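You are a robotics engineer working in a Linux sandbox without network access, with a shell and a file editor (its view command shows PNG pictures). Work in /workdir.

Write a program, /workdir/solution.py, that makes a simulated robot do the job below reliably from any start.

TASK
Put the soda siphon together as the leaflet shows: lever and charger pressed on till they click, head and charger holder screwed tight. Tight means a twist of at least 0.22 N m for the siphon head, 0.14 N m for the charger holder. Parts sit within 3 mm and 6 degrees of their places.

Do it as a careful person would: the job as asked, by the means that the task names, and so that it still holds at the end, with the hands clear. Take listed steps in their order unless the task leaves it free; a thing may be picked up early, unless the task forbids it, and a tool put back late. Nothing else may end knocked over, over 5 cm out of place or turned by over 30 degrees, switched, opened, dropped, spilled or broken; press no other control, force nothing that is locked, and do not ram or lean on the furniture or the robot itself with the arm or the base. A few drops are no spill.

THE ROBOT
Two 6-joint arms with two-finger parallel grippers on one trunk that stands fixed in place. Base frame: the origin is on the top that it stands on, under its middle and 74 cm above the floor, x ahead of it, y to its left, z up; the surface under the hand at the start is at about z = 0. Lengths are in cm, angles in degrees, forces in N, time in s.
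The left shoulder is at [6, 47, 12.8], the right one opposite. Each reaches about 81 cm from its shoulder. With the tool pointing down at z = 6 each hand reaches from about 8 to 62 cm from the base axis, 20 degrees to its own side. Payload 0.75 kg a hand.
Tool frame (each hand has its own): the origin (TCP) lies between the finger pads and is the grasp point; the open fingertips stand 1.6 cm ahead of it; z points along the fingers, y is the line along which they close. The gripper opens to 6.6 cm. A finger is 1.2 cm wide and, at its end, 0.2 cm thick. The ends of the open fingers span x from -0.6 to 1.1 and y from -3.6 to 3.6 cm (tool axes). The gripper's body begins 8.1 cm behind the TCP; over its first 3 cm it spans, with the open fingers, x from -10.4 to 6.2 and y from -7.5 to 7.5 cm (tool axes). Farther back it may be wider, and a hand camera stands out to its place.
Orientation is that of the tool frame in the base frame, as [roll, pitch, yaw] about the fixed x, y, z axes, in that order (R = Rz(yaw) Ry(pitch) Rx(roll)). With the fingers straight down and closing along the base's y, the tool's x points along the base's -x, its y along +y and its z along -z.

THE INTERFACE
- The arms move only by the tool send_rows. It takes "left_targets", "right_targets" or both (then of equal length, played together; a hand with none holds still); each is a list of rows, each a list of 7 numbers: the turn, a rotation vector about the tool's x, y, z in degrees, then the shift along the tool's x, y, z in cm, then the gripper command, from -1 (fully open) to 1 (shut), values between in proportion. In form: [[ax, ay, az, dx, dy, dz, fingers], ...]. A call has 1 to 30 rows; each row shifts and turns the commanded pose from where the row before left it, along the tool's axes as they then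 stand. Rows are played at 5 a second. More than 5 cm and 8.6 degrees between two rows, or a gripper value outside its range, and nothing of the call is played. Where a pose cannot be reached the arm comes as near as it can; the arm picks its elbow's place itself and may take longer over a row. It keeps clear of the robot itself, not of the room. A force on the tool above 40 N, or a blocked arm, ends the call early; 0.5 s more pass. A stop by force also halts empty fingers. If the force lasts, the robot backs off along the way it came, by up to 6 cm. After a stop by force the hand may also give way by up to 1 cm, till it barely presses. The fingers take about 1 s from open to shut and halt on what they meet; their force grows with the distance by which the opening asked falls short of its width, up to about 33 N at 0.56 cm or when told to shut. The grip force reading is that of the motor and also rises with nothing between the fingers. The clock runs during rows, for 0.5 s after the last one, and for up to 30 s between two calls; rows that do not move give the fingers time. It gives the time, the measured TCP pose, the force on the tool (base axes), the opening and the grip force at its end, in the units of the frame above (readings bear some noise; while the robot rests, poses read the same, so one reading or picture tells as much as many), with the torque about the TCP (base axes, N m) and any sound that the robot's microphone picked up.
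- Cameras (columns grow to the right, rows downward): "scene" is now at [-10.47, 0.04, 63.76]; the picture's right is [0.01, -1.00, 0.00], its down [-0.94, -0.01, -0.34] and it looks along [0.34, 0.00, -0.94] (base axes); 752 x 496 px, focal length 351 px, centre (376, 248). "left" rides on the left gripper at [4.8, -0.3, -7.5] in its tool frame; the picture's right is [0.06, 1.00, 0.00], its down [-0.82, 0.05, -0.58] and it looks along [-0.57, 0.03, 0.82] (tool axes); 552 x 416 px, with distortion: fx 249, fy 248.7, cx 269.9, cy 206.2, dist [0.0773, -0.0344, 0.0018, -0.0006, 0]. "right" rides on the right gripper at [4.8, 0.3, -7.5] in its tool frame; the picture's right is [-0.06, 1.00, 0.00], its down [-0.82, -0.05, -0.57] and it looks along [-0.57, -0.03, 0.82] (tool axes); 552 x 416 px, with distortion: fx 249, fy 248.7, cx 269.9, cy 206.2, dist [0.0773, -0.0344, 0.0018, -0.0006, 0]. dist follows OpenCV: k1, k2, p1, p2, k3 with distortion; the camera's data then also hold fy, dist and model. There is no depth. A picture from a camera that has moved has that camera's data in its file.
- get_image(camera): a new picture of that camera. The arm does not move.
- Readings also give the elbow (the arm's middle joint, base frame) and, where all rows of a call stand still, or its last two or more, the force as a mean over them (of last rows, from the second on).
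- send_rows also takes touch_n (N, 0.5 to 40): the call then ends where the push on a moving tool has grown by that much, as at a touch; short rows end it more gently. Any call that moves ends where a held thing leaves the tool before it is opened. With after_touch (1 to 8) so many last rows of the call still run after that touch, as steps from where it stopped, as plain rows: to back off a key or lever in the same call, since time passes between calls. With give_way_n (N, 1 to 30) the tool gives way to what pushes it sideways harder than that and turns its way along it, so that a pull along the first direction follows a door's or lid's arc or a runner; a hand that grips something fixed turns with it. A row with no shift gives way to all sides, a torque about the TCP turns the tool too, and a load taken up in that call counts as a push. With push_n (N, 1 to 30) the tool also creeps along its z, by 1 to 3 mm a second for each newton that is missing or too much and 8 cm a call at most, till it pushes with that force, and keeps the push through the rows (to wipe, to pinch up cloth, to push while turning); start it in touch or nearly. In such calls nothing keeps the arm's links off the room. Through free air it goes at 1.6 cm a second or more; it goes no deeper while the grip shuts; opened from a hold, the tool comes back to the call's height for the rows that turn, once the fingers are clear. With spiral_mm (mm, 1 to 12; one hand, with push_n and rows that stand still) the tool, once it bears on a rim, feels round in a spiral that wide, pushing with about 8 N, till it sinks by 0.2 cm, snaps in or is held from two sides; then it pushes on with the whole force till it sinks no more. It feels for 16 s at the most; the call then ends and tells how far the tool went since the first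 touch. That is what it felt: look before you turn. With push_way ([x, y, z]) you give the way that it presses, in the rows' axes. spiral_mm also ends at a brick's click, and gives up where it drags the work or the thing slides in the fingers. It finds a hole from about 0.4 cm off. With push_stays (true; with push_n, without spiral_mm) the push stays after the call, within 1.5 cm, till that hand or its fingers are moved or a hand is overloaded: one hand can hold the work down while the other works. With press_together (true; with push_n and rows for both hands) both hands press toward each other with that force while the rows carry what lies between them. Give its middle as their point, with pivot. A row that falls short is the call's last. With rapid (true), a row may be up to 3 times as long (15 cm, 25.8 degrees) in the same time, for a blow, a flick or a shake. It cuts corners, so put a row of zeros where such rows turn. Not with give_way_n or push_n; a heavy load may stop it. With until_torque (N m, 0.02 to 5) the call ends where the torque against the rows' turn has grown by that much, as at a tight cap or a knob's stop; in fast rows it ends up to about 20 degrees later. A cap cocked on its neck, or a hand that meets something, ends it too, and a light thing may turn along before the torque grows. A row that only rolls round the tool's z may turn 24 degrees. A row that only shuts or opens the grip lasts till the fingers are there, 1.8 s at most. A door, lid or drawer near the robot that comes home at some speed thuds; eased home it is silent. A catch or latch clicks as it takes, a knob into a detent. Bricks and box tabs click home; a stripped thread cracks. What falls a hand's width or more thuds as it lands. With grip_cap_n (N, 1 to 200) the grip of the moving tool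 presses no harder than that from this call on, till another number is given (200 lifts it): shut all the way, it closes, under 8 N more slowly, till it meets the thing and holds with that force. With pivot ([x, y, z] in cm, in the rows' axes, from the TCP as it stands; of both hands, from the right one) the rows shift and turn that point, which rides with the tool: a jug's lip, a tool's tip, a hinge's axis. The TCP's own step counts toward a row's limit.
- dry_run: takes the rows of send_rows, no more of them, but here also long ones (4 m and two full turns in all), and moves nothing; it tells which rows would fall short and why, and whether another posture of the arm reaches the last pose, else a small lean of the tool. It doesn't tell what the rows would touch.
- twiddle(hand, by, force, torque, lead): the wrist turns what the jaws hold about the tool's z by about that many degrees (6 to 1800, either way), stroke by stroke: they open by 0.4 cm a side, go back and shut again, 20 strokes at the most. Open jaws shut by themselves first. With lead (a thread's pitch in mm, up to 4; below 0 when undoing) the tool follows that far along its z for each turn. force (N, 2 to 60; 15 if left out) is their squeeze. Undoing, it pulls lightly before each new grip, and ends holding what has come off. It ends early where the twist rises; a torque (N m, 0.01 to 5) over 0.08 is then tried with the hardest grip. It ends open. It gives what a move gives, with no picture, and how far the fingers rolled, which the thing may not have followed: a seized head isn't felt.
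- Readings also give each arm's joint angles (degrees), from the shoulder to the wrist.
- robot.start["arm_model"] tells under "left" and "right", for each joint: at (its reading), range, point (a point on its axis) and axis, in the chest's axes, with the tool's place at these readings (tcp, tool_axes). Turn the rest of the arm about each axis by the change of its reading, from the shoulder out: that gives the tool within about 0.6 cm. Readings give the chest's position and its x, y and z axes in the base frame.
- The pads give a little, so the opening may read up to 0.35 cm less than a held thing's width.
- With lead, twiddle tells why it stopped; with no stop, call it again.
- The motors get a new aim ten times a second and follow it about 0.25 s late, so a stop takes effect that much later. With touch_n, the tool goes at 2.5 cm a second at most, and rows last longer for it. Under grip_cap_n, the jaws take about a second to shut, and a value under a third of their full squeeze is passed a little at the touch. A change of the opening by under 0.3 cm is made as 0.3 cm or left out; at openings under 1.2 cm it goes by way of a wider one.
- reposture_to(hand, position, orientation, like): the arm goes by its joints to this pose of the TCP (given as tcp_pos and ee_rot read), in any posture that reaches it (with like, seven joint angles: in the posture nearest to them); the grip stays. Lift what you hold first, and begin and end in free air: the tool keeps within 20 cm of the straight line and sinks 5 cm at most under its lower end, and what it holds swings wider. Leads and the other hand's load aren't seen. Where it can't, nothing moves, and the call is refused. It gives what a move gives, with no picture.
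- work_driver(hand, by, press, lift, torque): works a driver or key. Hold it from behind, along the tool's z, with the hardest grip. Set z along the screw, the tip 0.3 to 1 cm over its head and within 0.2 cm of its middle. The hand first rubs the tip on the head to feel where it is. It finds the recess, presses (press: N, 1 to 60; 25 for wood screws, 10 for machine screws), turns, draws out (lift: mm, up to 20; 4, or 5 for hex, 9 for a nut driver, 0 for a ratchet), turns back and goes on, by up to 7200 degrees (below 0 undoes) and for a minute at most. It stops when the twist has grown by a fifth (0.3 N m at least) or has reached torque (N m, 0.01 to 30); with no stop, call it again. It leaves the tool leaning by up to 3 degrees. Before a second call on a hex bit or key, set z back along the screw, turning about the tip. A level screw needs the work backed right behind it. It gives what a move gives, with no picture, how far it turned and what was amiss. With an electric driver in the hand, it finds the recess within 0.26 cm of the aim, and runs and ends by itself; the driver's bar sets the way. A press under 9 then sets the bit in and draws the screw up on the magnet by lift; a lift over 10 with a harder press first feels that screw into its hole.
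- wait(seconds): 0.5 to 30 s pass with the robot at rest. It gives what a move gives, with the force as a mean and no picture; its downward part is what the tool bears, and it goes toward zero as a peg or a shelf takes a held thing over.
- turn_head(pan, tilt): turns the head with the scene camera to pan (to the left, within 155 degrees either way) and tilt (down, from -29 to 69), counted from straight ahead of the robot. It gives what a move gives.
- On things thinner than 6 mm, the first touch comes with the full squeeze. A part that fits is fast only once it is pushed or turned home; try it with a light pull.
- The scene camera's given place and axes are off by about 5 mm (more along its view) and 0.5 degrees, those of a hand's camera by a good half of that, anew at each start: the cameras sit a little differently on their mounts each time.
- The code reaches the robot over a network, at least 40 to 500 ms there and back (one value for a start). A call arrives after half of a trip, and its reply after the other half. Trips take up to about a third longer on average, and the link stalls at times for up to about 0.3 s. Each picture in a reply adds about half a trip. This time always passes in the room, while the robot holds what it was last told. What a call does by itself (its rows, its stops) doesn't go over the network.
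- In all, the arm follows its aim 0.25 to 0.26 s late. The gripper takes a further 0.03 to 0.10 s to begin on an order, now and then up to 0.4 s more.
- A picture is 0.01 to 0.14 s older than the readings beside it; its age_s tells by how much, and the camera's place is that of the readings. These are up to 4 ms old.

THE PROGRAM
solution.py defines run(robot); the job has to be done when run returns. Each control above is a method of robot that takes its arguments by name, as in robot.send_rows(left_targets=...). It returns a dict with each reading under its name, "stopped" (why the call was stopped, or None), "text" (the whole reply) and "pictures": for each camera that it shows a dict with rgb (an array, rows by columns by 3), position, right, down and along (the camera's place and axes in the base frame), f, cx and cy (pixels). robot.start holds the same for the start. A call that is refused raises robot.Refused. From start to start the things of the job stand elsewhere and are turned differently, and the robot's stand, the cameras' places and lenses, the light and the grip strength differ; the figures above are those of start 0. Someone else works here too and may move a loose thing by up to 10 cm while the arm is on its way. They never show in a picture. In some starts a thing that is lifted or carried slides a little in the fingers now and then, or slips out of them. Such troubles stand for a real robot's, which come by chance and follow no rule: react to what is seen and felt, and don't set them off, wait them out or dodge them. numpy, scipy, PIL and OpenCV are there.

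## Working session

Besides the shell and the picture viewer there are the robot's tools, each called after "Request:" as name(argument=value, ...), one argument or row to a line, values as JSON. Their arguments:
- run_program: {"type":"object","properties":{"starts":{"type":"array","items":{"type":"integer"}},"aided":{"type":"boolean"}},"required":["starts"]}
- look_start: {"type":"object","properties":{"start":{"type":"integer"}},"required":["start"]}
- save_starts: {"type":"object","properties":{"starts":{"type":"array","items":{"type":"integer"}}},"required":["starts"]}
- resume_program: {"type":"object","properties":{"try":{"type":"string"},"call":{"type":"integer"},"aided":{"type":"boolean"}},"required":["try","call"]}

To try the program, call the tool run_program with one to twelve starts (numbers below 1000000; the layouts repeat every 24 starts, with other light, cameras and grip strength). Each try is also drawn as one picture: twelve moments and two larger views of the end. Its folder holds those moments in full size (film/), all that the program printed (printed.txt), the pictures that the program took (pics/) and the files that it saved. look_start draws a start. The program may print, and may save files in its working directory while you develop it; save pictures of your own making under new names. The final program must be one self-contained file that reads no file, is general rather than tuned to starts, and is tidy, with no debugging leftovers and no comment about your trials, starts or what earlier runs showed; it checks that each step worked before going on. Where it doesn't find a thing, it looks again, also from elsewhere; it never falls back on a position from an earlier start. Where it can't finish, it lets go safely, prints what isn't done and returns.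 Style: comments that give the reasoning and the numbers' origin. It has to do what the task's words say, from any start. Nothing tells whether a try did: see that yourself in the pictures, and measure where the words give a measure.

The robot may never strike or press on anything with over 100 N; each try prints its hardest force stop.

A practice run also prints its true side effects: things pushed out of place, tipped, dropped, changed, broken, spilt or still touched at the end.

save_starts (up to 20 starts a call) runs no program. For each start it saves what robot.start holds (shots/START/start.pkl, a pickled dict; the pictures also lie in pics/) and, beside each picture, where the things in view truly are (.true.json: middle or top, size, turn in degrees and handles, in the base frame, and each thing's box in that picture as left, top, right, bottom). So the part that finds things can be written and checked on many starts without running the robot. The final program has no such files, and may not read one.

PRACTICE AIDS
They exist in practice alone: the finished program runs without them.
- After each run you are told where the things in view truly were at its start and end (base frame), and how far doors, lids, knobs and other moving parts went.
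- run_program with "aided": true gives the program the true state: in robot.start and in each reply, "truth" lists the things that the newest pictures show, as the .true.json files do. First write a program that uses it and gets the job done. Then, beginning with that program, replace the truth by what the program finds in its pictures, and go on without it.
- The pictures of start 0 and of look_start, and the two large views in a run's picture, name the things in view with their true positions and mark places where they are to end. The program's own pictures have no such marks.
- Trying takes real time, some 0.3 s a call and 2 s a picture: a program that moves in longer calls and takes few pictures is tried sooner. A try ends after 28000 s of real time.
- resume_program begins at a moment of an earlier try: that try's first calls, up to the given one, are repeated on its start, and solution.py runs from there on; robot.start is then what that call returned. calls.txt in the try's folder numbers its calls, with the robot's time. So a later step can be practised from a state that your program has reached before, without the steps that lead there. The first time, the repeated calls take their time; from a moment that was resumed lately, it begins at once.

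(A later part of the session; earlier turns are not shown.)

View /workdir/view/p.png

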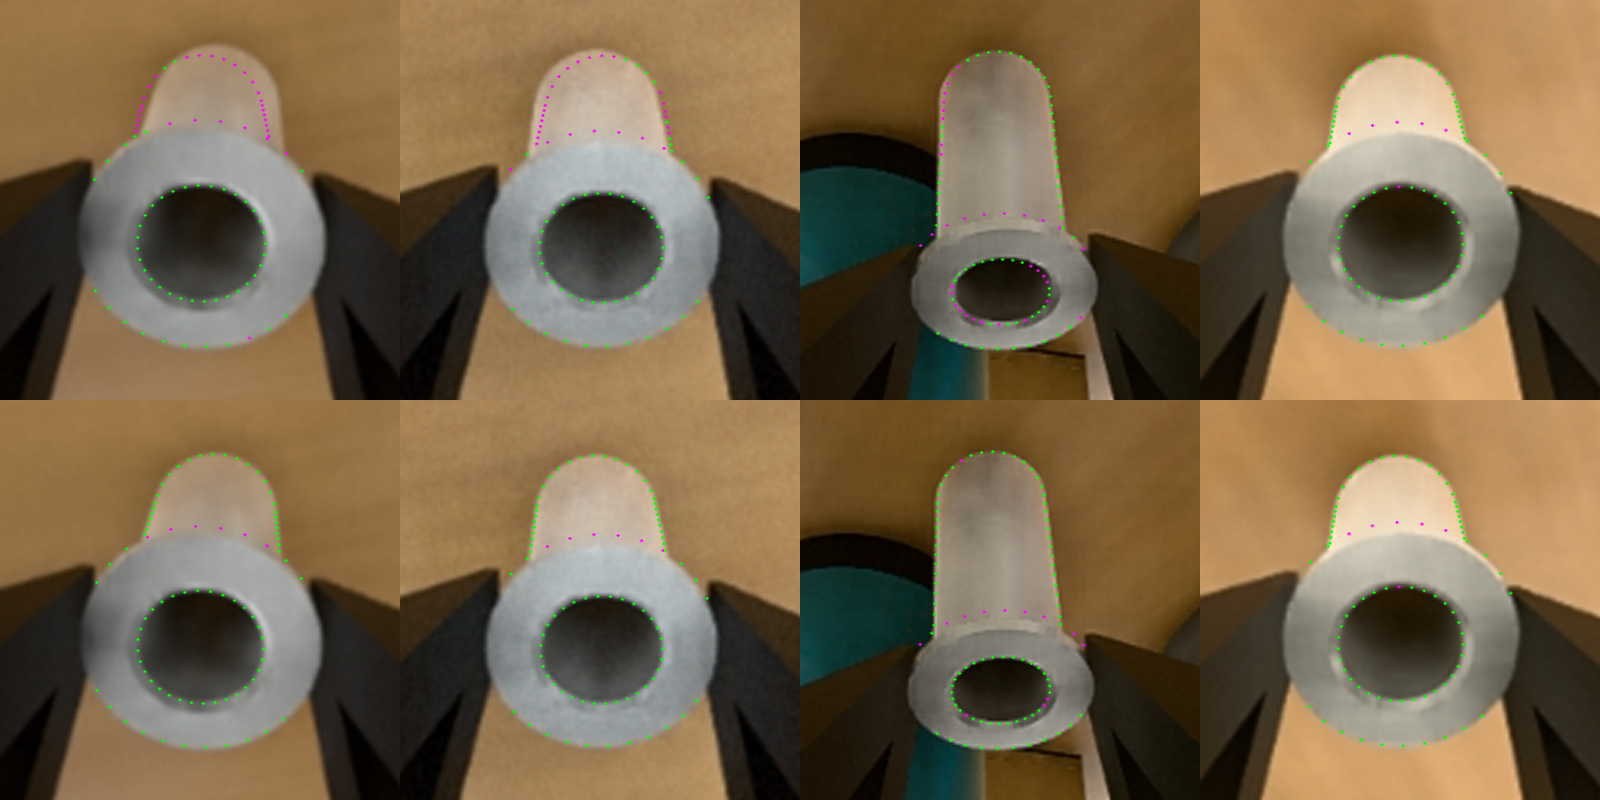

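```bash
cd /workdir; wc -l src/*.py; cat src/l_place.py
```

```text
    66 src/a_geo.py
   130 src/b_shape.py
    93 src/c_kin.py
   124 src/d_body.py
   324 src/e_arm.py
   226 src/f_view.py
   128 src/g_find.py
   109 src/h_calib.py
   142 src/i_grasp.py
   249 src/j_cell.py
   163 src/k_hand.py
   240 src/l_place.py
   122 src/m_fasten.py
    82 src/n_job.py
  2198 total


# ---------------------------------------------------------------- putting the parts on

MOVE = 4.0   # what moving the bottle costs, over and above its grasp


def likeliest(misses):
    """Where the opening most likely is, given where a part has landed on the rim instead. All is along the camera's
    view, which is the less certain, and across it; the unit is the part's play in its seat."""
    spots = np.mgrid[-5:5.1:0.25, -3:3.1:0.25].reshape(2, -1).T
    odds = np.exp(-((spots / (2, 1.3)) ** 2).sum(1))
    for miss in misses:
        odds *= 1 - 0.85 * np.exp(-(norm(spots - miss, axis=1) / 1.2) ** 4)
    return spots[odds.argmax()]


def flank(view, foot):
    """The step sideways from this point to the middle of the bottle's teal flank, or None if that is not in view."""
    side, across = unit(np.cross(Z, foot - view.eye)), np.linspace(-5.5, 5.5, 111)
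    points = foot + across[:, None, None] * side + np.linspace(2, 10, 17)[:, None] * Z
    teal = np.percentile(view.amount("teal", view.project(points)), 75, axis=1)   # past fingers and lettering
    band = across[(teal > 0.5) & (abs(across - across[np.convolve(teal, np.ones(55), "same").argmax()]) < 3.7)]
    note("flank", len(band), band[[0, -1]] if len(band) else None)
    if 42 < len(band) < 72:   # where the band is narrower than the bottle, gloss has taken an edge: it tells less then
        middle, doubt = (band[0] + band[-1]) / 2, max(6.1 - np.ptp(band), 0) / 4
        return side * (middle - np.clip(middle, -doubt, doubt))


class Placer(Handler):
    def station(self, things):
        """The cheapest way to work on the bottle where it stands: one hand round its flank, camera underneath, the other
        turning freely above the head and above wherever the socket may end. Its load is the bottle's foot."""
        foot = pose(things["bottle"][:3, 3] * (1, 1, 0))
        loose = without(things, "bottle", *list(STEPS)[:4], *self.fitted)
        azimuth, tilt, high = np.mgrid[0:360:10, 70:91:10, 6.5:10.1:1].reshape(3, -1)
        tools = pose(high[:, None] * Z, aimed(azimuth, tilt)) @ pose(-0.6 * Z)
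        tops = foot @ pose(np.array([(0, 0, 17.5), *ring(SOCKET, 24)])[:, None], aimed(np.arange(0, 360, 30), 0))
        plans = []
        for arm in self.free_arms():
            turning = postures(arm.other, from_above(tops.reshape(-1, 4, 4), 4), loose, opening=5.3, load=None)[1]
            starts, costs = postures(arm, from_behind(foot @ tools, 6), {**loose, "work": foot}, opening=OPEN)
            costs += 0.5 * self.attempts * arm.random.random(len(costs))
            k = costs.argmin()   # the wrist's stop always takes one of the twelve turns
            cost = costs[k] + np.minimum(np.sort(turning.reshape(5, -1))[:, :-1], 60).mean()
            plans.append(Plan(cost, arm, None, inv(tools[k]), starts[k]))
        return min(plans, key=lambda plan: plan.cost)

    def steady(self):
        """Have one hand hold the bottle still, and give the other."""
        if not self.steadying:
            plan = self.station(self.things)
            if plan.cost == np.inf:
                raise Setback("no hand can hold the bottle where it stands")
            arm, foot = plan.arm, self.things["bottle"][:3, 3] * (1, 1, 0)
            note("steady", plan.cost, arm.hand, plan.start)
            arm.opening = OPEN
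            arm.travel(plan.start, self.things)
            for back in (3.5, 1):   # the open fingers pass the bottle by only 3 mm
                step = flank(self.look(arm), foot)
                if step is None or norm(step) > 1.2:
                    self.missing["bottle"] = self.things["bottle"]
                    raise Setback("the bottle is not where it was")
                foot = foot + step
                arm.slide(pose(foot) @ inv(plan.load) @ pose(-back * Z), pace=0.7, free=back > 3)
            if arm.reaches(pose(foot) @ inv(plan.load), 0.9, step=0.35):
                arm.grip(0, grip_cap_n=200)
            note("held", arm.width, arm.reply[arm.hand + "_grasp_force"])
            if not holds(arm, 6.1):
                self.missing["bottle"] = self.things["bottle"]
                raise Setback("the fingers are not round the bottle")
            self.steadying = arm
        return self.steadying.other

    def putters(self, name, things):
        """The arms that may put the part on. The charger wedges in its socket, so the bottle is held for it."""
        return [self.station(things).arm.other] if name == "charger" and not self.steadying else self.free_arms()

    def plan_for(self, name, things):
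        return self.plan(name, self.picks(name, things, self.putters(name, things)), on_seat(name, things), things)

    def outlook(self, spot):
        """What the steps to come would cost with the bottle at this spot: those before the head, and the rest."""
        things, costs = {**self.things, "bottle": pose(spot)}, np.zeros(2)
        for k, name in enumerate(STEPS):
            if name not in self.fitted:
                cost = self.plan_for(name, things).cost
                if cost > RELAY and name != "dip tube" and self.picks(name, things, self.arms, aside=True):
                    cost = RELAY   # only the dip tube cannot be stood anywhere else
                costs[int(k > 2)] += min(cost, 50)
            things[name] = seat_of(name, things)
            if name == "head":
                costs[1] += 2 * min(self.station(things).cost, 50)
        return costs

    def arrange(self):
        """Stand the bottle where the steps to come are easiest. That is about 41 cm from the shoulder of the arm that
        screws: near enough for its tool to point straight down, and still in the other arm's reach."""
        free, room = self.free_spots("bottle")
        spots = [self.things["bottle"][:3, 3] * (1, 1, 0)]
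        for hand in SIDE:
            near, far = (norm((free - shoulder(side))[:, :2], axis=1) for side in (hand, OTHER[hand]))
            spots += best_apart(free, np.minimum(room, 6) - 0.4 * abs(near - 41) - 0.5 * np.maximum(far - 60, 0), 7, 4.5)
        early, late = np.transpose([self.outlook(spot) for spot in spots])
        note("outlook", *[f"\n      {spot[:2]} {a:.1f} {b:.1f}" for spot, a, b in zip(spots, early, late)])
        # The bottle can be moved once more before the head goes on.
        costs = early + (late if "gasket" in self.fitted else np.minimum(late, late.min() + 2 * MOVE))
        least, best, picks = costs[0], None, self.picks("bottle", self.things, self.arms, aside=True)
        for k in np.argsort(costs):
            if costs[k] + MOVE < least:
                target = self.on_spots("bottle", laid_out("bottle", spots[k]))
                plan = self.plan("bottle", picks, target, self.things)
                if costs[k] + MOVE + plan.cost < least:
                    least, best = costs[k] + MOVE + plan.cost, (plan, target)
        if best:
            note("move bottle", least, best[1][0][0, :3, 3])
            self.put(self.take("bottle", best[0]), best[1])
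        self.arranged = True

    def vantages(self, arm, view, parts):
        """Two ways, one to each side, from here to where the camera sees much of these parts: across, then up or down.
        From right above them, the fingers and what they hold are in the way."""
        side = unit(arm.tool[:3, 1] * (1, 1, 0))
        shifts = np.mgrid[-7.5:7.6:2.5, -5:5.1:2.5, -5:2.6:2.5].reshape(3, -1).T
        steps = shifts @ np.array([np.cross(side, Z), side, Z])
        ways = pose(steps[:, None] * np.array([(1, 1, 0), (1, 1, 0.5), (1, 1, 1)])) @ arm.tool
        q, merit = arm.joints(ways), np.zeros(len(ways))
        for k in np.nonzero(in_range(q).all(1) & (abs(q - arm.q).max((1, 2)) < 45) & (shifts[:, 1] != 0))[0]:
            if arm.clearance(q[k], self.things).min() > 1:
                merit[k] = sum(imagined(view, ways[k, 2]).outline(
                    SHAPES[part], self.things[part], list(without(self.things, part).items()))[3].sum() for part in parts)
        merit /= 1 + norm(shifts, axis=1) / 8
        best = [(merit * (sign * shifts[:, 1] > 0)).argmax() for sign in (1, -1)]
        note("vantages", shifts[best].tolist(), merit[best])
        return [ways[k, ::2] for k in dict.fromkeys(best) if merit[k] > 0]

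    def line_up(self, arm, name):
        """Bring the held part over its seat and measure both in the same pictures, so that the arm's errors cancel.
        Gives the part's pose when it is home."""
        goal, base = self.carry(arm, on_seat(name, self.things)), STEPS[name].base
        turned, views, back = inv(seat_of(name, self.things)) @ goal, [self.in_hand(arm)], arm.tool
        for across, end in self.vantages(arm, views[0], {self.mark("bottle"), base}):
            arm.slide(back, across, end, free=True)
            views.append(self.in_hand(arm))
            back = across
        arm.slide(back)
        self.confirm("bottle", views, 0.25)
        goal = seat_of(name, self.things) @ turned
        if name == "holder":   # the charger may lean a little in its socket, and it is its top that has to be met
            T, share = fit(SHAPES[base], self.things[base], views, (0.05, 0.05, 0.05, 1.5, 1.5, 0.01),
                           list(without(self.things, base).items()))
            note("charger top", share, gap(self.things[base], T))
            goal = pose((share > SURE) * (apply(T, 6 * Z) - apply(self.things[base], 6 * Z)) * (1, 1, 0)) @ goal
        return goal

    def wedge(self, arm):
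        """Push the charger into its socket far enough to stand, and tell whether it went. It sinks by 0.15 to 0.4 cm for
        10 N there, and not at all on the rim."""
        heights = []
        for force in (3, 6, 9, 12):
            arm.push(-force * Z)
            heights.append(arm.tool[2, 3])
            note("   wedge", force, arm.bearing(-Z), arm.tool[:3, 3], rotvec((arm.tool @ arm.load[1])[:3, :3] @ spin(Z, -heading((arm.tool @ arm.load[1])[:3, 0]))), self.sounds)
            if heights[0] - heights[-1] > 0.3:
                break
        return heights[0] - heights[-1] > 0.1

    def insert(self, arm, name, goal):
        """Lower the held part until it rests over its seat. Where it lands on the rim, feel for the opening."""
        step, side, misses = STEPS[name], unit(arm.tool[:3, 1] * (1, 1, 0)), []
        axes, play = np.array([np.cross(side, Z), side]), 0.25 if name == "dip tube" else 0.08
        inside = step.entry - 1.2 if step.entry > 3 else step.rest

        def offset():
            return (arm.tool @ arm.load[1] - goal)[:3, 3]

        def lower(start, end, shift):
            rim = apply(arm.load[1], max(step.entry - start, 0) * Z)   # the part's point that passes the rim
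            arm.approach(pose(end * Z + shift) @ goal @ inv(arm.load[1]), -Z, start - end, point=rim)
            note("lowered", name, axes @ shift, offset()[2], axes @ offset(), gap(goal, arm.tool @ arm.load[1])[3:])

        def peck(shift):
            arm.slide(pose((step.entry + 1.5) * Z + shift) @ goal @ inv(arm.load[1]))
            lower(step.entry + 0.5, inside, shift)

        def entered():
            limit = max(step.most, inside + 0.3)
            if name == "charger" and self.wedge(arm):
                return True
            if offset()[2] < limit:
                self.in_hand(arm)   # the rim may have pushed it up in the fingers instead
            return offset()[2] < limit

        if name == "lever":
            # It goes on by only 0.7 cm, and a picture tells little along the line of sight. Set on the stem's top, well
            # off the middle, it shows how far out that is.
            peck(0.35 * side)
            sight = goal[:3, 3] - arm.camera(arm.q)[:3, 3]
            goal = pose(sight / sight[2] * np.clip(offset()[2] - step.entry, -0.4, 0.4)) @ goal
        for _ in range(16 if name == "lever" else 8):
            shift = play * likeliest(misses) @ axes
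            peck(shift)
            if entered():
                break
            landed = arm.tool if arm.met is None else arm.met   # under load the arm gives, while the part stays put
            misses.append(axes @ (landed @ arm.load[1] - goal)[:3, 3] / play)
        else:
            raise Setback(f"the {name} does not go in")
        if inside > step.rest:
            lower(step.rest + 0.6, step.rest, 0.5 * shift * (name != "dip tube"))
            if offset()[2] > step.most + (name == "neck tube"):   # that one is light and smooth: it drops the last bit
                raise Setback(f"the {name} sticks on its way down")

    def place(self, name):
        """Put the part on loosely, with whichever hand does it best."""
        arm = next((arm for arm in self.arms if arm.load), None)
        if not arm:
            if not self.arranged and "head" not in self.fitted:
                self.arrange()
            plan = self.plan_for(name, self.things)
            if self.steadying and plan.cost > 6:
                self.let_go()
                plan = self.plan_for(name, self.things)
            if plan.cost > RELAY and name != "dip tube" and self.relay(name, self.putters(name, self.things), plan.cost):
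                return
            if not plan.arm:
                self.arranged = False
                raise Setback(f"no grasp brings the {name} to the bottle")
            arm = self.take(name, plan)
        if name == "charger" and not self.steadying:
            self.park(arm)
            self.steady()
        goal = self.line_up(arm, name)
        self.insert(arm, name, goal)
        self.release(arm, arm.tool @ arm.load[1], 0.9)
        if not self.seated(name, self.things[name], [self.look(arm)]):
            self.missing[name] = self.things[name]
            raise Setback(f"the {name} is not seen on its seat")
        self.arranged &= name != "gasket"
        self.park(arm)
```

```bash
cd /workdir; cat src/k_hand.py; cat src/n_job.py
```

```text
# ---------------------------------------------------------------- taking and putting

# A way to take a part: its cost, the arm, the grip, the part's pose in the tool's frame, and the joint angles before it.
Plan = namedtuple("Plan", "cost arm grip load start")
RELAY = 9.0   # the cost of setting a part down on the way and taking it anew; a plain transfer costs about 2 in all


class Handler(Cell):
    def around(self, name, things):
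        """All but this thing and what rides on it."""
        return without(things, name, *self.fitted * (name == "bottle"))

    def picks(self, name, things, arms, aside=False):
        """The ways to take the part, cheapest first: to put it on, or just to set it aside. Each new attempt at a step
        shuffles them more."""
        spare, found = SPARE.get(name, []) * aside, []
        for rank, grip in enumerate([GRIPS[name]] + spare):
            tools, awkward = grasps(name, things[name], grip, (0, -15, 15) if spare else (0,), self.attempts)
            loads = inv(tools) @ things[name]
            for arm in arms:
                starts, costs = postures(arm, from_behind(tools), self.around(name, things),
                                         opening=grip.width + SLACK, load=None, near=["table"])
                costs += awkward + bool(rank) if aside else liking(name, loads)
                costs += 0.5 * self.attempts * arm.random.random(len(costs))
                found += [Plan(costs[k], arm, grip, loads[k], starts[k]) for k in np.nonzero(costs < np.inf)[0]]
        return sorted(found, key=lambda pick: pick.cost)

    def places(self, arm, name, grip, load, target, things):
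        """Joint angles and costs for bringing the part, held like this, straight down onto each of the target's goals."""
        goals, rise = target
        return postures(arm, from_above(goals @ inv(load), rise, 0.7), self.around(name, things), 0.2,
                        opening=grip.width + 0.8, load=(name, load), near=ORDER[:ORDER.index(name)])

    def plan(self, name, picks, target, things, known=None):
        """The cheapest of the picks, counting what it costs to put the part on the target with it; known keeps such
        costs for the next call."""
        best, known = Plan(np.inf, None, None, None, None), {} if known is None else known
        for pick in picks:
            if pick.cost + 0.5 < best.cost:
                load = squared(pick.grip, pick.load)
                key = pick.arm.hand, pick.grip.point, *load[:3, :3].round(1).ravel()
                if key not in known:
                    known[key] = self.places(pick.arm, name, pick.grip, load, target, things)[1].min()
                if pick.cost + known[key] < best.cost:
                    best = pick._replace(cost=pick.cost + known[key])
        return best

    def take(self, name, plan):
        grip, arm, views = plan.grip, plan.arm, []
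        note("take", name, plan.cost, arm.hand, plan.start, plan.load[:3, 2], grip.point)
        arm.opening = grip.width + SLACK
        arm.travel(plan.start, self.things)
        for back in (2.2, 0.9):
            views.append(self.look(arm))
            for some in (views[-1:], views)[:len(views)]:   # first the new view alone: the part may just have been moved
                self.confirm(name, some)
            arm.slide(self.things[name] @ inv(plan.load) @ pose(-back * Z), free=True)
        if name == "holder":
            other, _, odds = end_for_end(self.things[name], views, self.things)
            note("end for end", odds)
            if odds > 0.5:
                self.things[name] = other
                raise Setback("the holder lies the other way round")
        if not arm.reaches(self.things[name] @ inv(plan.load), 0.35):
            raise Setback(f"the fingers met something on their way round the {name}")
        load = squared(grip, inv(arm.tool) @ self.things[name])
        arm.grip(0, grip_cap_n=grip.force)
        note("grip", name, arm.width, arm.reply[arm.hand + "_grasp_force"])
        if not holds(arm, grip.width):
            self.missing[name] = self.things[name]
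            raise Setback(f"the fingers missed the {name}")
        arm.load, arm.grasp, arm.glimpses, self.things = (name, load), grip, [load], self.around(name, self.things)
        self.get_clear(arm, Z, 2)
        if name != "bottle":
            self.in_hand(arm)   # over the bare table its edges show best
        return arm

    def in_hand(self, arm):
        """A new view, from which is measured how the part sits in the fingers. All views since it was taken are fitted
        together, as each has another background, but count as one, as all have the same outlook. It may also have slid
        or swung between the pads; that is believed if a wide search in the new view fits clearly better."""
        name, view = arm.load[0], self.look(arm)
        shape, frame = SHAPES[name], view.tool @ pose((PAD_X, 0, TIP - arm.grasp.depth))
        before, *views = arm.glimpses
        views = [imagined(old, view.tool) for old in views[-3:]] + [copy.copy(view)]
        T, share = fit(shape, view.tool @ before, views, (0.15, 0.07, 0.12, 0.7, 1.3, 0.7), (), frame, 1 / len(views))
        stayed, slid = (fit(shape, T, [view], spread_, frame=frame) for spread_ in ([0.01] * 6, (0.5, 0.05, 0.5, 1, 12, 1)))
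        note("in hand", name, share, stayed[1], slid[1], gap(inv(frame) @ view.tool @ arm.load[1], inv(frame) @ T), gap(inv(frame) @ T, inv(frame) @ slid[0]))
        if slid[1] > max(stayed[1] + 0.15, 0.5):
            (T, share), before, views = slid, inv(view.tool) @ slid[0], views[-1:]
        show(view, name, T)
        arm.glimpses = [before] + views
        if share > SURE:
            arm.load = name, inv(view.tool) @ T
        view.held = [(shape, view.tool @ arm.load[1])]
        return view

    def release(self, arm, T, spare):
        """Open the fingers by spare, leaving the part at pose T, and draw back."""
        name, arm.load = arm.load[0], None
        self.update(name, T)
        arm.push(0 * Z, hold=0)
        arm.grip(arm.grasp.width + spare, grip_cap_n=200)
        self.get_clear(arm, -arm.tool[:3, 2], 5)

    def carry(self, arm, target):
        """Bring the held part over the best of the target's goals, and tell which that is."""
        name, load = arm.load
        starts, costs = self.places(arm, name, arm.grasp, load, target, self.things)
        k = (costs + 0.03 * norm((starts - arm.q) * PACE, axis=1)).argmin()
        if costs[k] == np.inf:
            raise Setback(f"the {name} cannot be put there the way it is held")
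        arm.travel(starts[k], self.things)
        return target[0][k]

    def on_spots(self, name, poses):
        """These poses on the table as a target; a round part that lies may also be rolled over."""
        return spins(poses, 180 if name in ("charger", "holder") else 360).reshape(-1, 4, 4), 3

    def put(self, arm, target):
        """Set the held part down."""
        name, goal = arm.load[0], self.carry(arm, target)
        if self.mark(name) == name:
            self.in_hand(arm)
        if arm.approach(pose(-0.1 * Z) @ goal @ inv(arm.load[1]), -Z, 0.9, force=2) > 0.9:
            raise Setback(f"the {name} does not come down to the table")
        self.release(arm, goal, 1.6)
        self.confirm(name, [self.look(arm)])
        self.park(arm)

    def set_down(self, arm):
        """Free the hand: the dip tube goes back into its block, any other part onto a free spot close by."""
        name = arm.load[0]
        if name == "dip tube" and "block" in self.things:
            return self.put(arm, (spins(self.things["block"] @ RESTS[name][0]), 4.5))
        spots, room = self.free_spots(name)
        spots = best_apart(spots, np.minimum(room, 5) - 0.2 * norm(spots - arm.tool[:3, 3], axis=1), 10, 4)
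        self.put(arm, self.on_spots(name, laid_out(name, spots, 30)))

    def relay(self, name, arms, direct):
        """Set the part down where one of these arms can take it better, if that costs less than direct; tell whether it
        did."""
        spots, room = self.free_spots(name)
        middle = 12 * X + 0.3 * np.mean([shoulder(arm.hand) for arm in arms], 0) * Y
        spots = best_apart(spots, np.minimum(room, 5) - 0.15 * norm(spots - middle, axis=1), 20, 4.5)
        poses = laid_out(name, spots, 30).reshape(-1, 12 if name in ("neck tube", "gasket") else 1, 4, 4)
        seat, known, onward, best = on_seat(name, self.things), {}, [], None
        for T in poses:
            things = {**self.things, name: T[0]}
            onward.append(self.plan(name, self.picks(name, things, arms), seat, things, known).cost + RELAY - 4)
        picks = self.picks(name, self.things, self.free_arms(), aside=True)
        for k in np.argsort(onward)[:60]:
            if picks and onward[k] + picks[0].cost + 0.5 < direct:
                target = self.on_spots(name, poses[k])
                plan = self.plan(name, picks[:150], target, self.things)
                if onward[k] + plan.cost < direct:
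                    direct, best = onward[k] + plan.cost, (plan, target)
        if best:
            note("relay", name, direct, best[1][0][0, :3, 3])
            self.put(self.take(name, best[0]), best[1])
        return bool(best)


# ---------------------------------------------------------------- the job

ATTEMPTS = 7   # at one step


class Job(Fastener):
    def steps_left(self):
        self.listen()
        for name in STEPS:
            if name not in self.fitted:
                yield self.place, name
            if name in TOPS and name not in self.fast:
                yield self.screw if TOPS[name].twist else self.press, name

    def recover(self, keep):
        """Get clear after a setback. A part that is still in the fingers may be kept for the next attempt."""
        for arm in self.arms:
            if arm is self.steadying:
                continue
            if arm.load:
                arm.grip(0)
                if not holds(arm, arm.grasp.width):
                    self.missing[arm.load[0]], arm.load = arm.tool @ arm.load[1], None
            if arm.clearance(arm.q[None], self.things)[0] < 1.4:
                if arm.load:
                    self.get_clear(arm, Z, 2)
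                else:
                    arm.push(0 * Z, rows=4, hold=0)
                    arm.grip(min(arm.width + 1.2, OPEN) if arm.opening < arm.width - 0.3 else arm.opening, grip_cap_n=200)
                    self.get_clear(arm, -arm.tool[:3, 2], 5)
            if arm.load and (not keep or arm.load[0] == "bottle"):
                self.set_down(arm)
            # Where a tall thing has gone is not known, so the way is over the top of it.
            self.park(arm, floor=TALLEST * any(name in self.missing for name in ("bottle", "block", "dip tube")))

    def assemble(self):
        """Always do the first step that is still open; what has failed is thus tried again."""
        trouble, fewest = False, np.inf
        while True:
            left = len(list(self.steps_left()))
            self.attempts, fewest = (self.attempts + 1) * (left >= fewest), min(left, fewest)
            if self.attempts >= ATTEMPTS:
                return
            try:
                if trouble:
                    self.recover(keep=self.attempts % 2 == 1)
                trouble = False
                if not left:
                    self.let_go()
                self.review()
                steps = list(self.steps_left())
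                if not steps:
                    return self.let_go()
                save(self, f"{left}_{self.attempts}")
                note("STEP", steps[0][0].__name__, steps[0][1], self.arms[0].reply["time"])
                steps[0][0](steps[0][1])
            except (Setback, self.robot.Refused) as setback:
                print("Setback:", setback)
                note("SETBACK", setback)
                trouble = True

    def finish(self):
        """Leave the hands empty and clear, and tell what is not done."""
        for action in (lambda: self.recover(keep=False), self.let_go):
            try:
                action()
            except (Setback, self.robot.Refused) as setback:
                print("Setback:", setback)
        left = [f"{action.__name__} the {name}" for action, name in self.steps_left()]
        print("Not done: " + ", ".join(left) if left else "The siphon is put together.")


def run(robot):
    job = Job(robot)
    try:
        job.survey()
        job.assemble()
    except (Setback, robot.Refused) as setback:
        print("Setback:", setback)
    job.finish()
```

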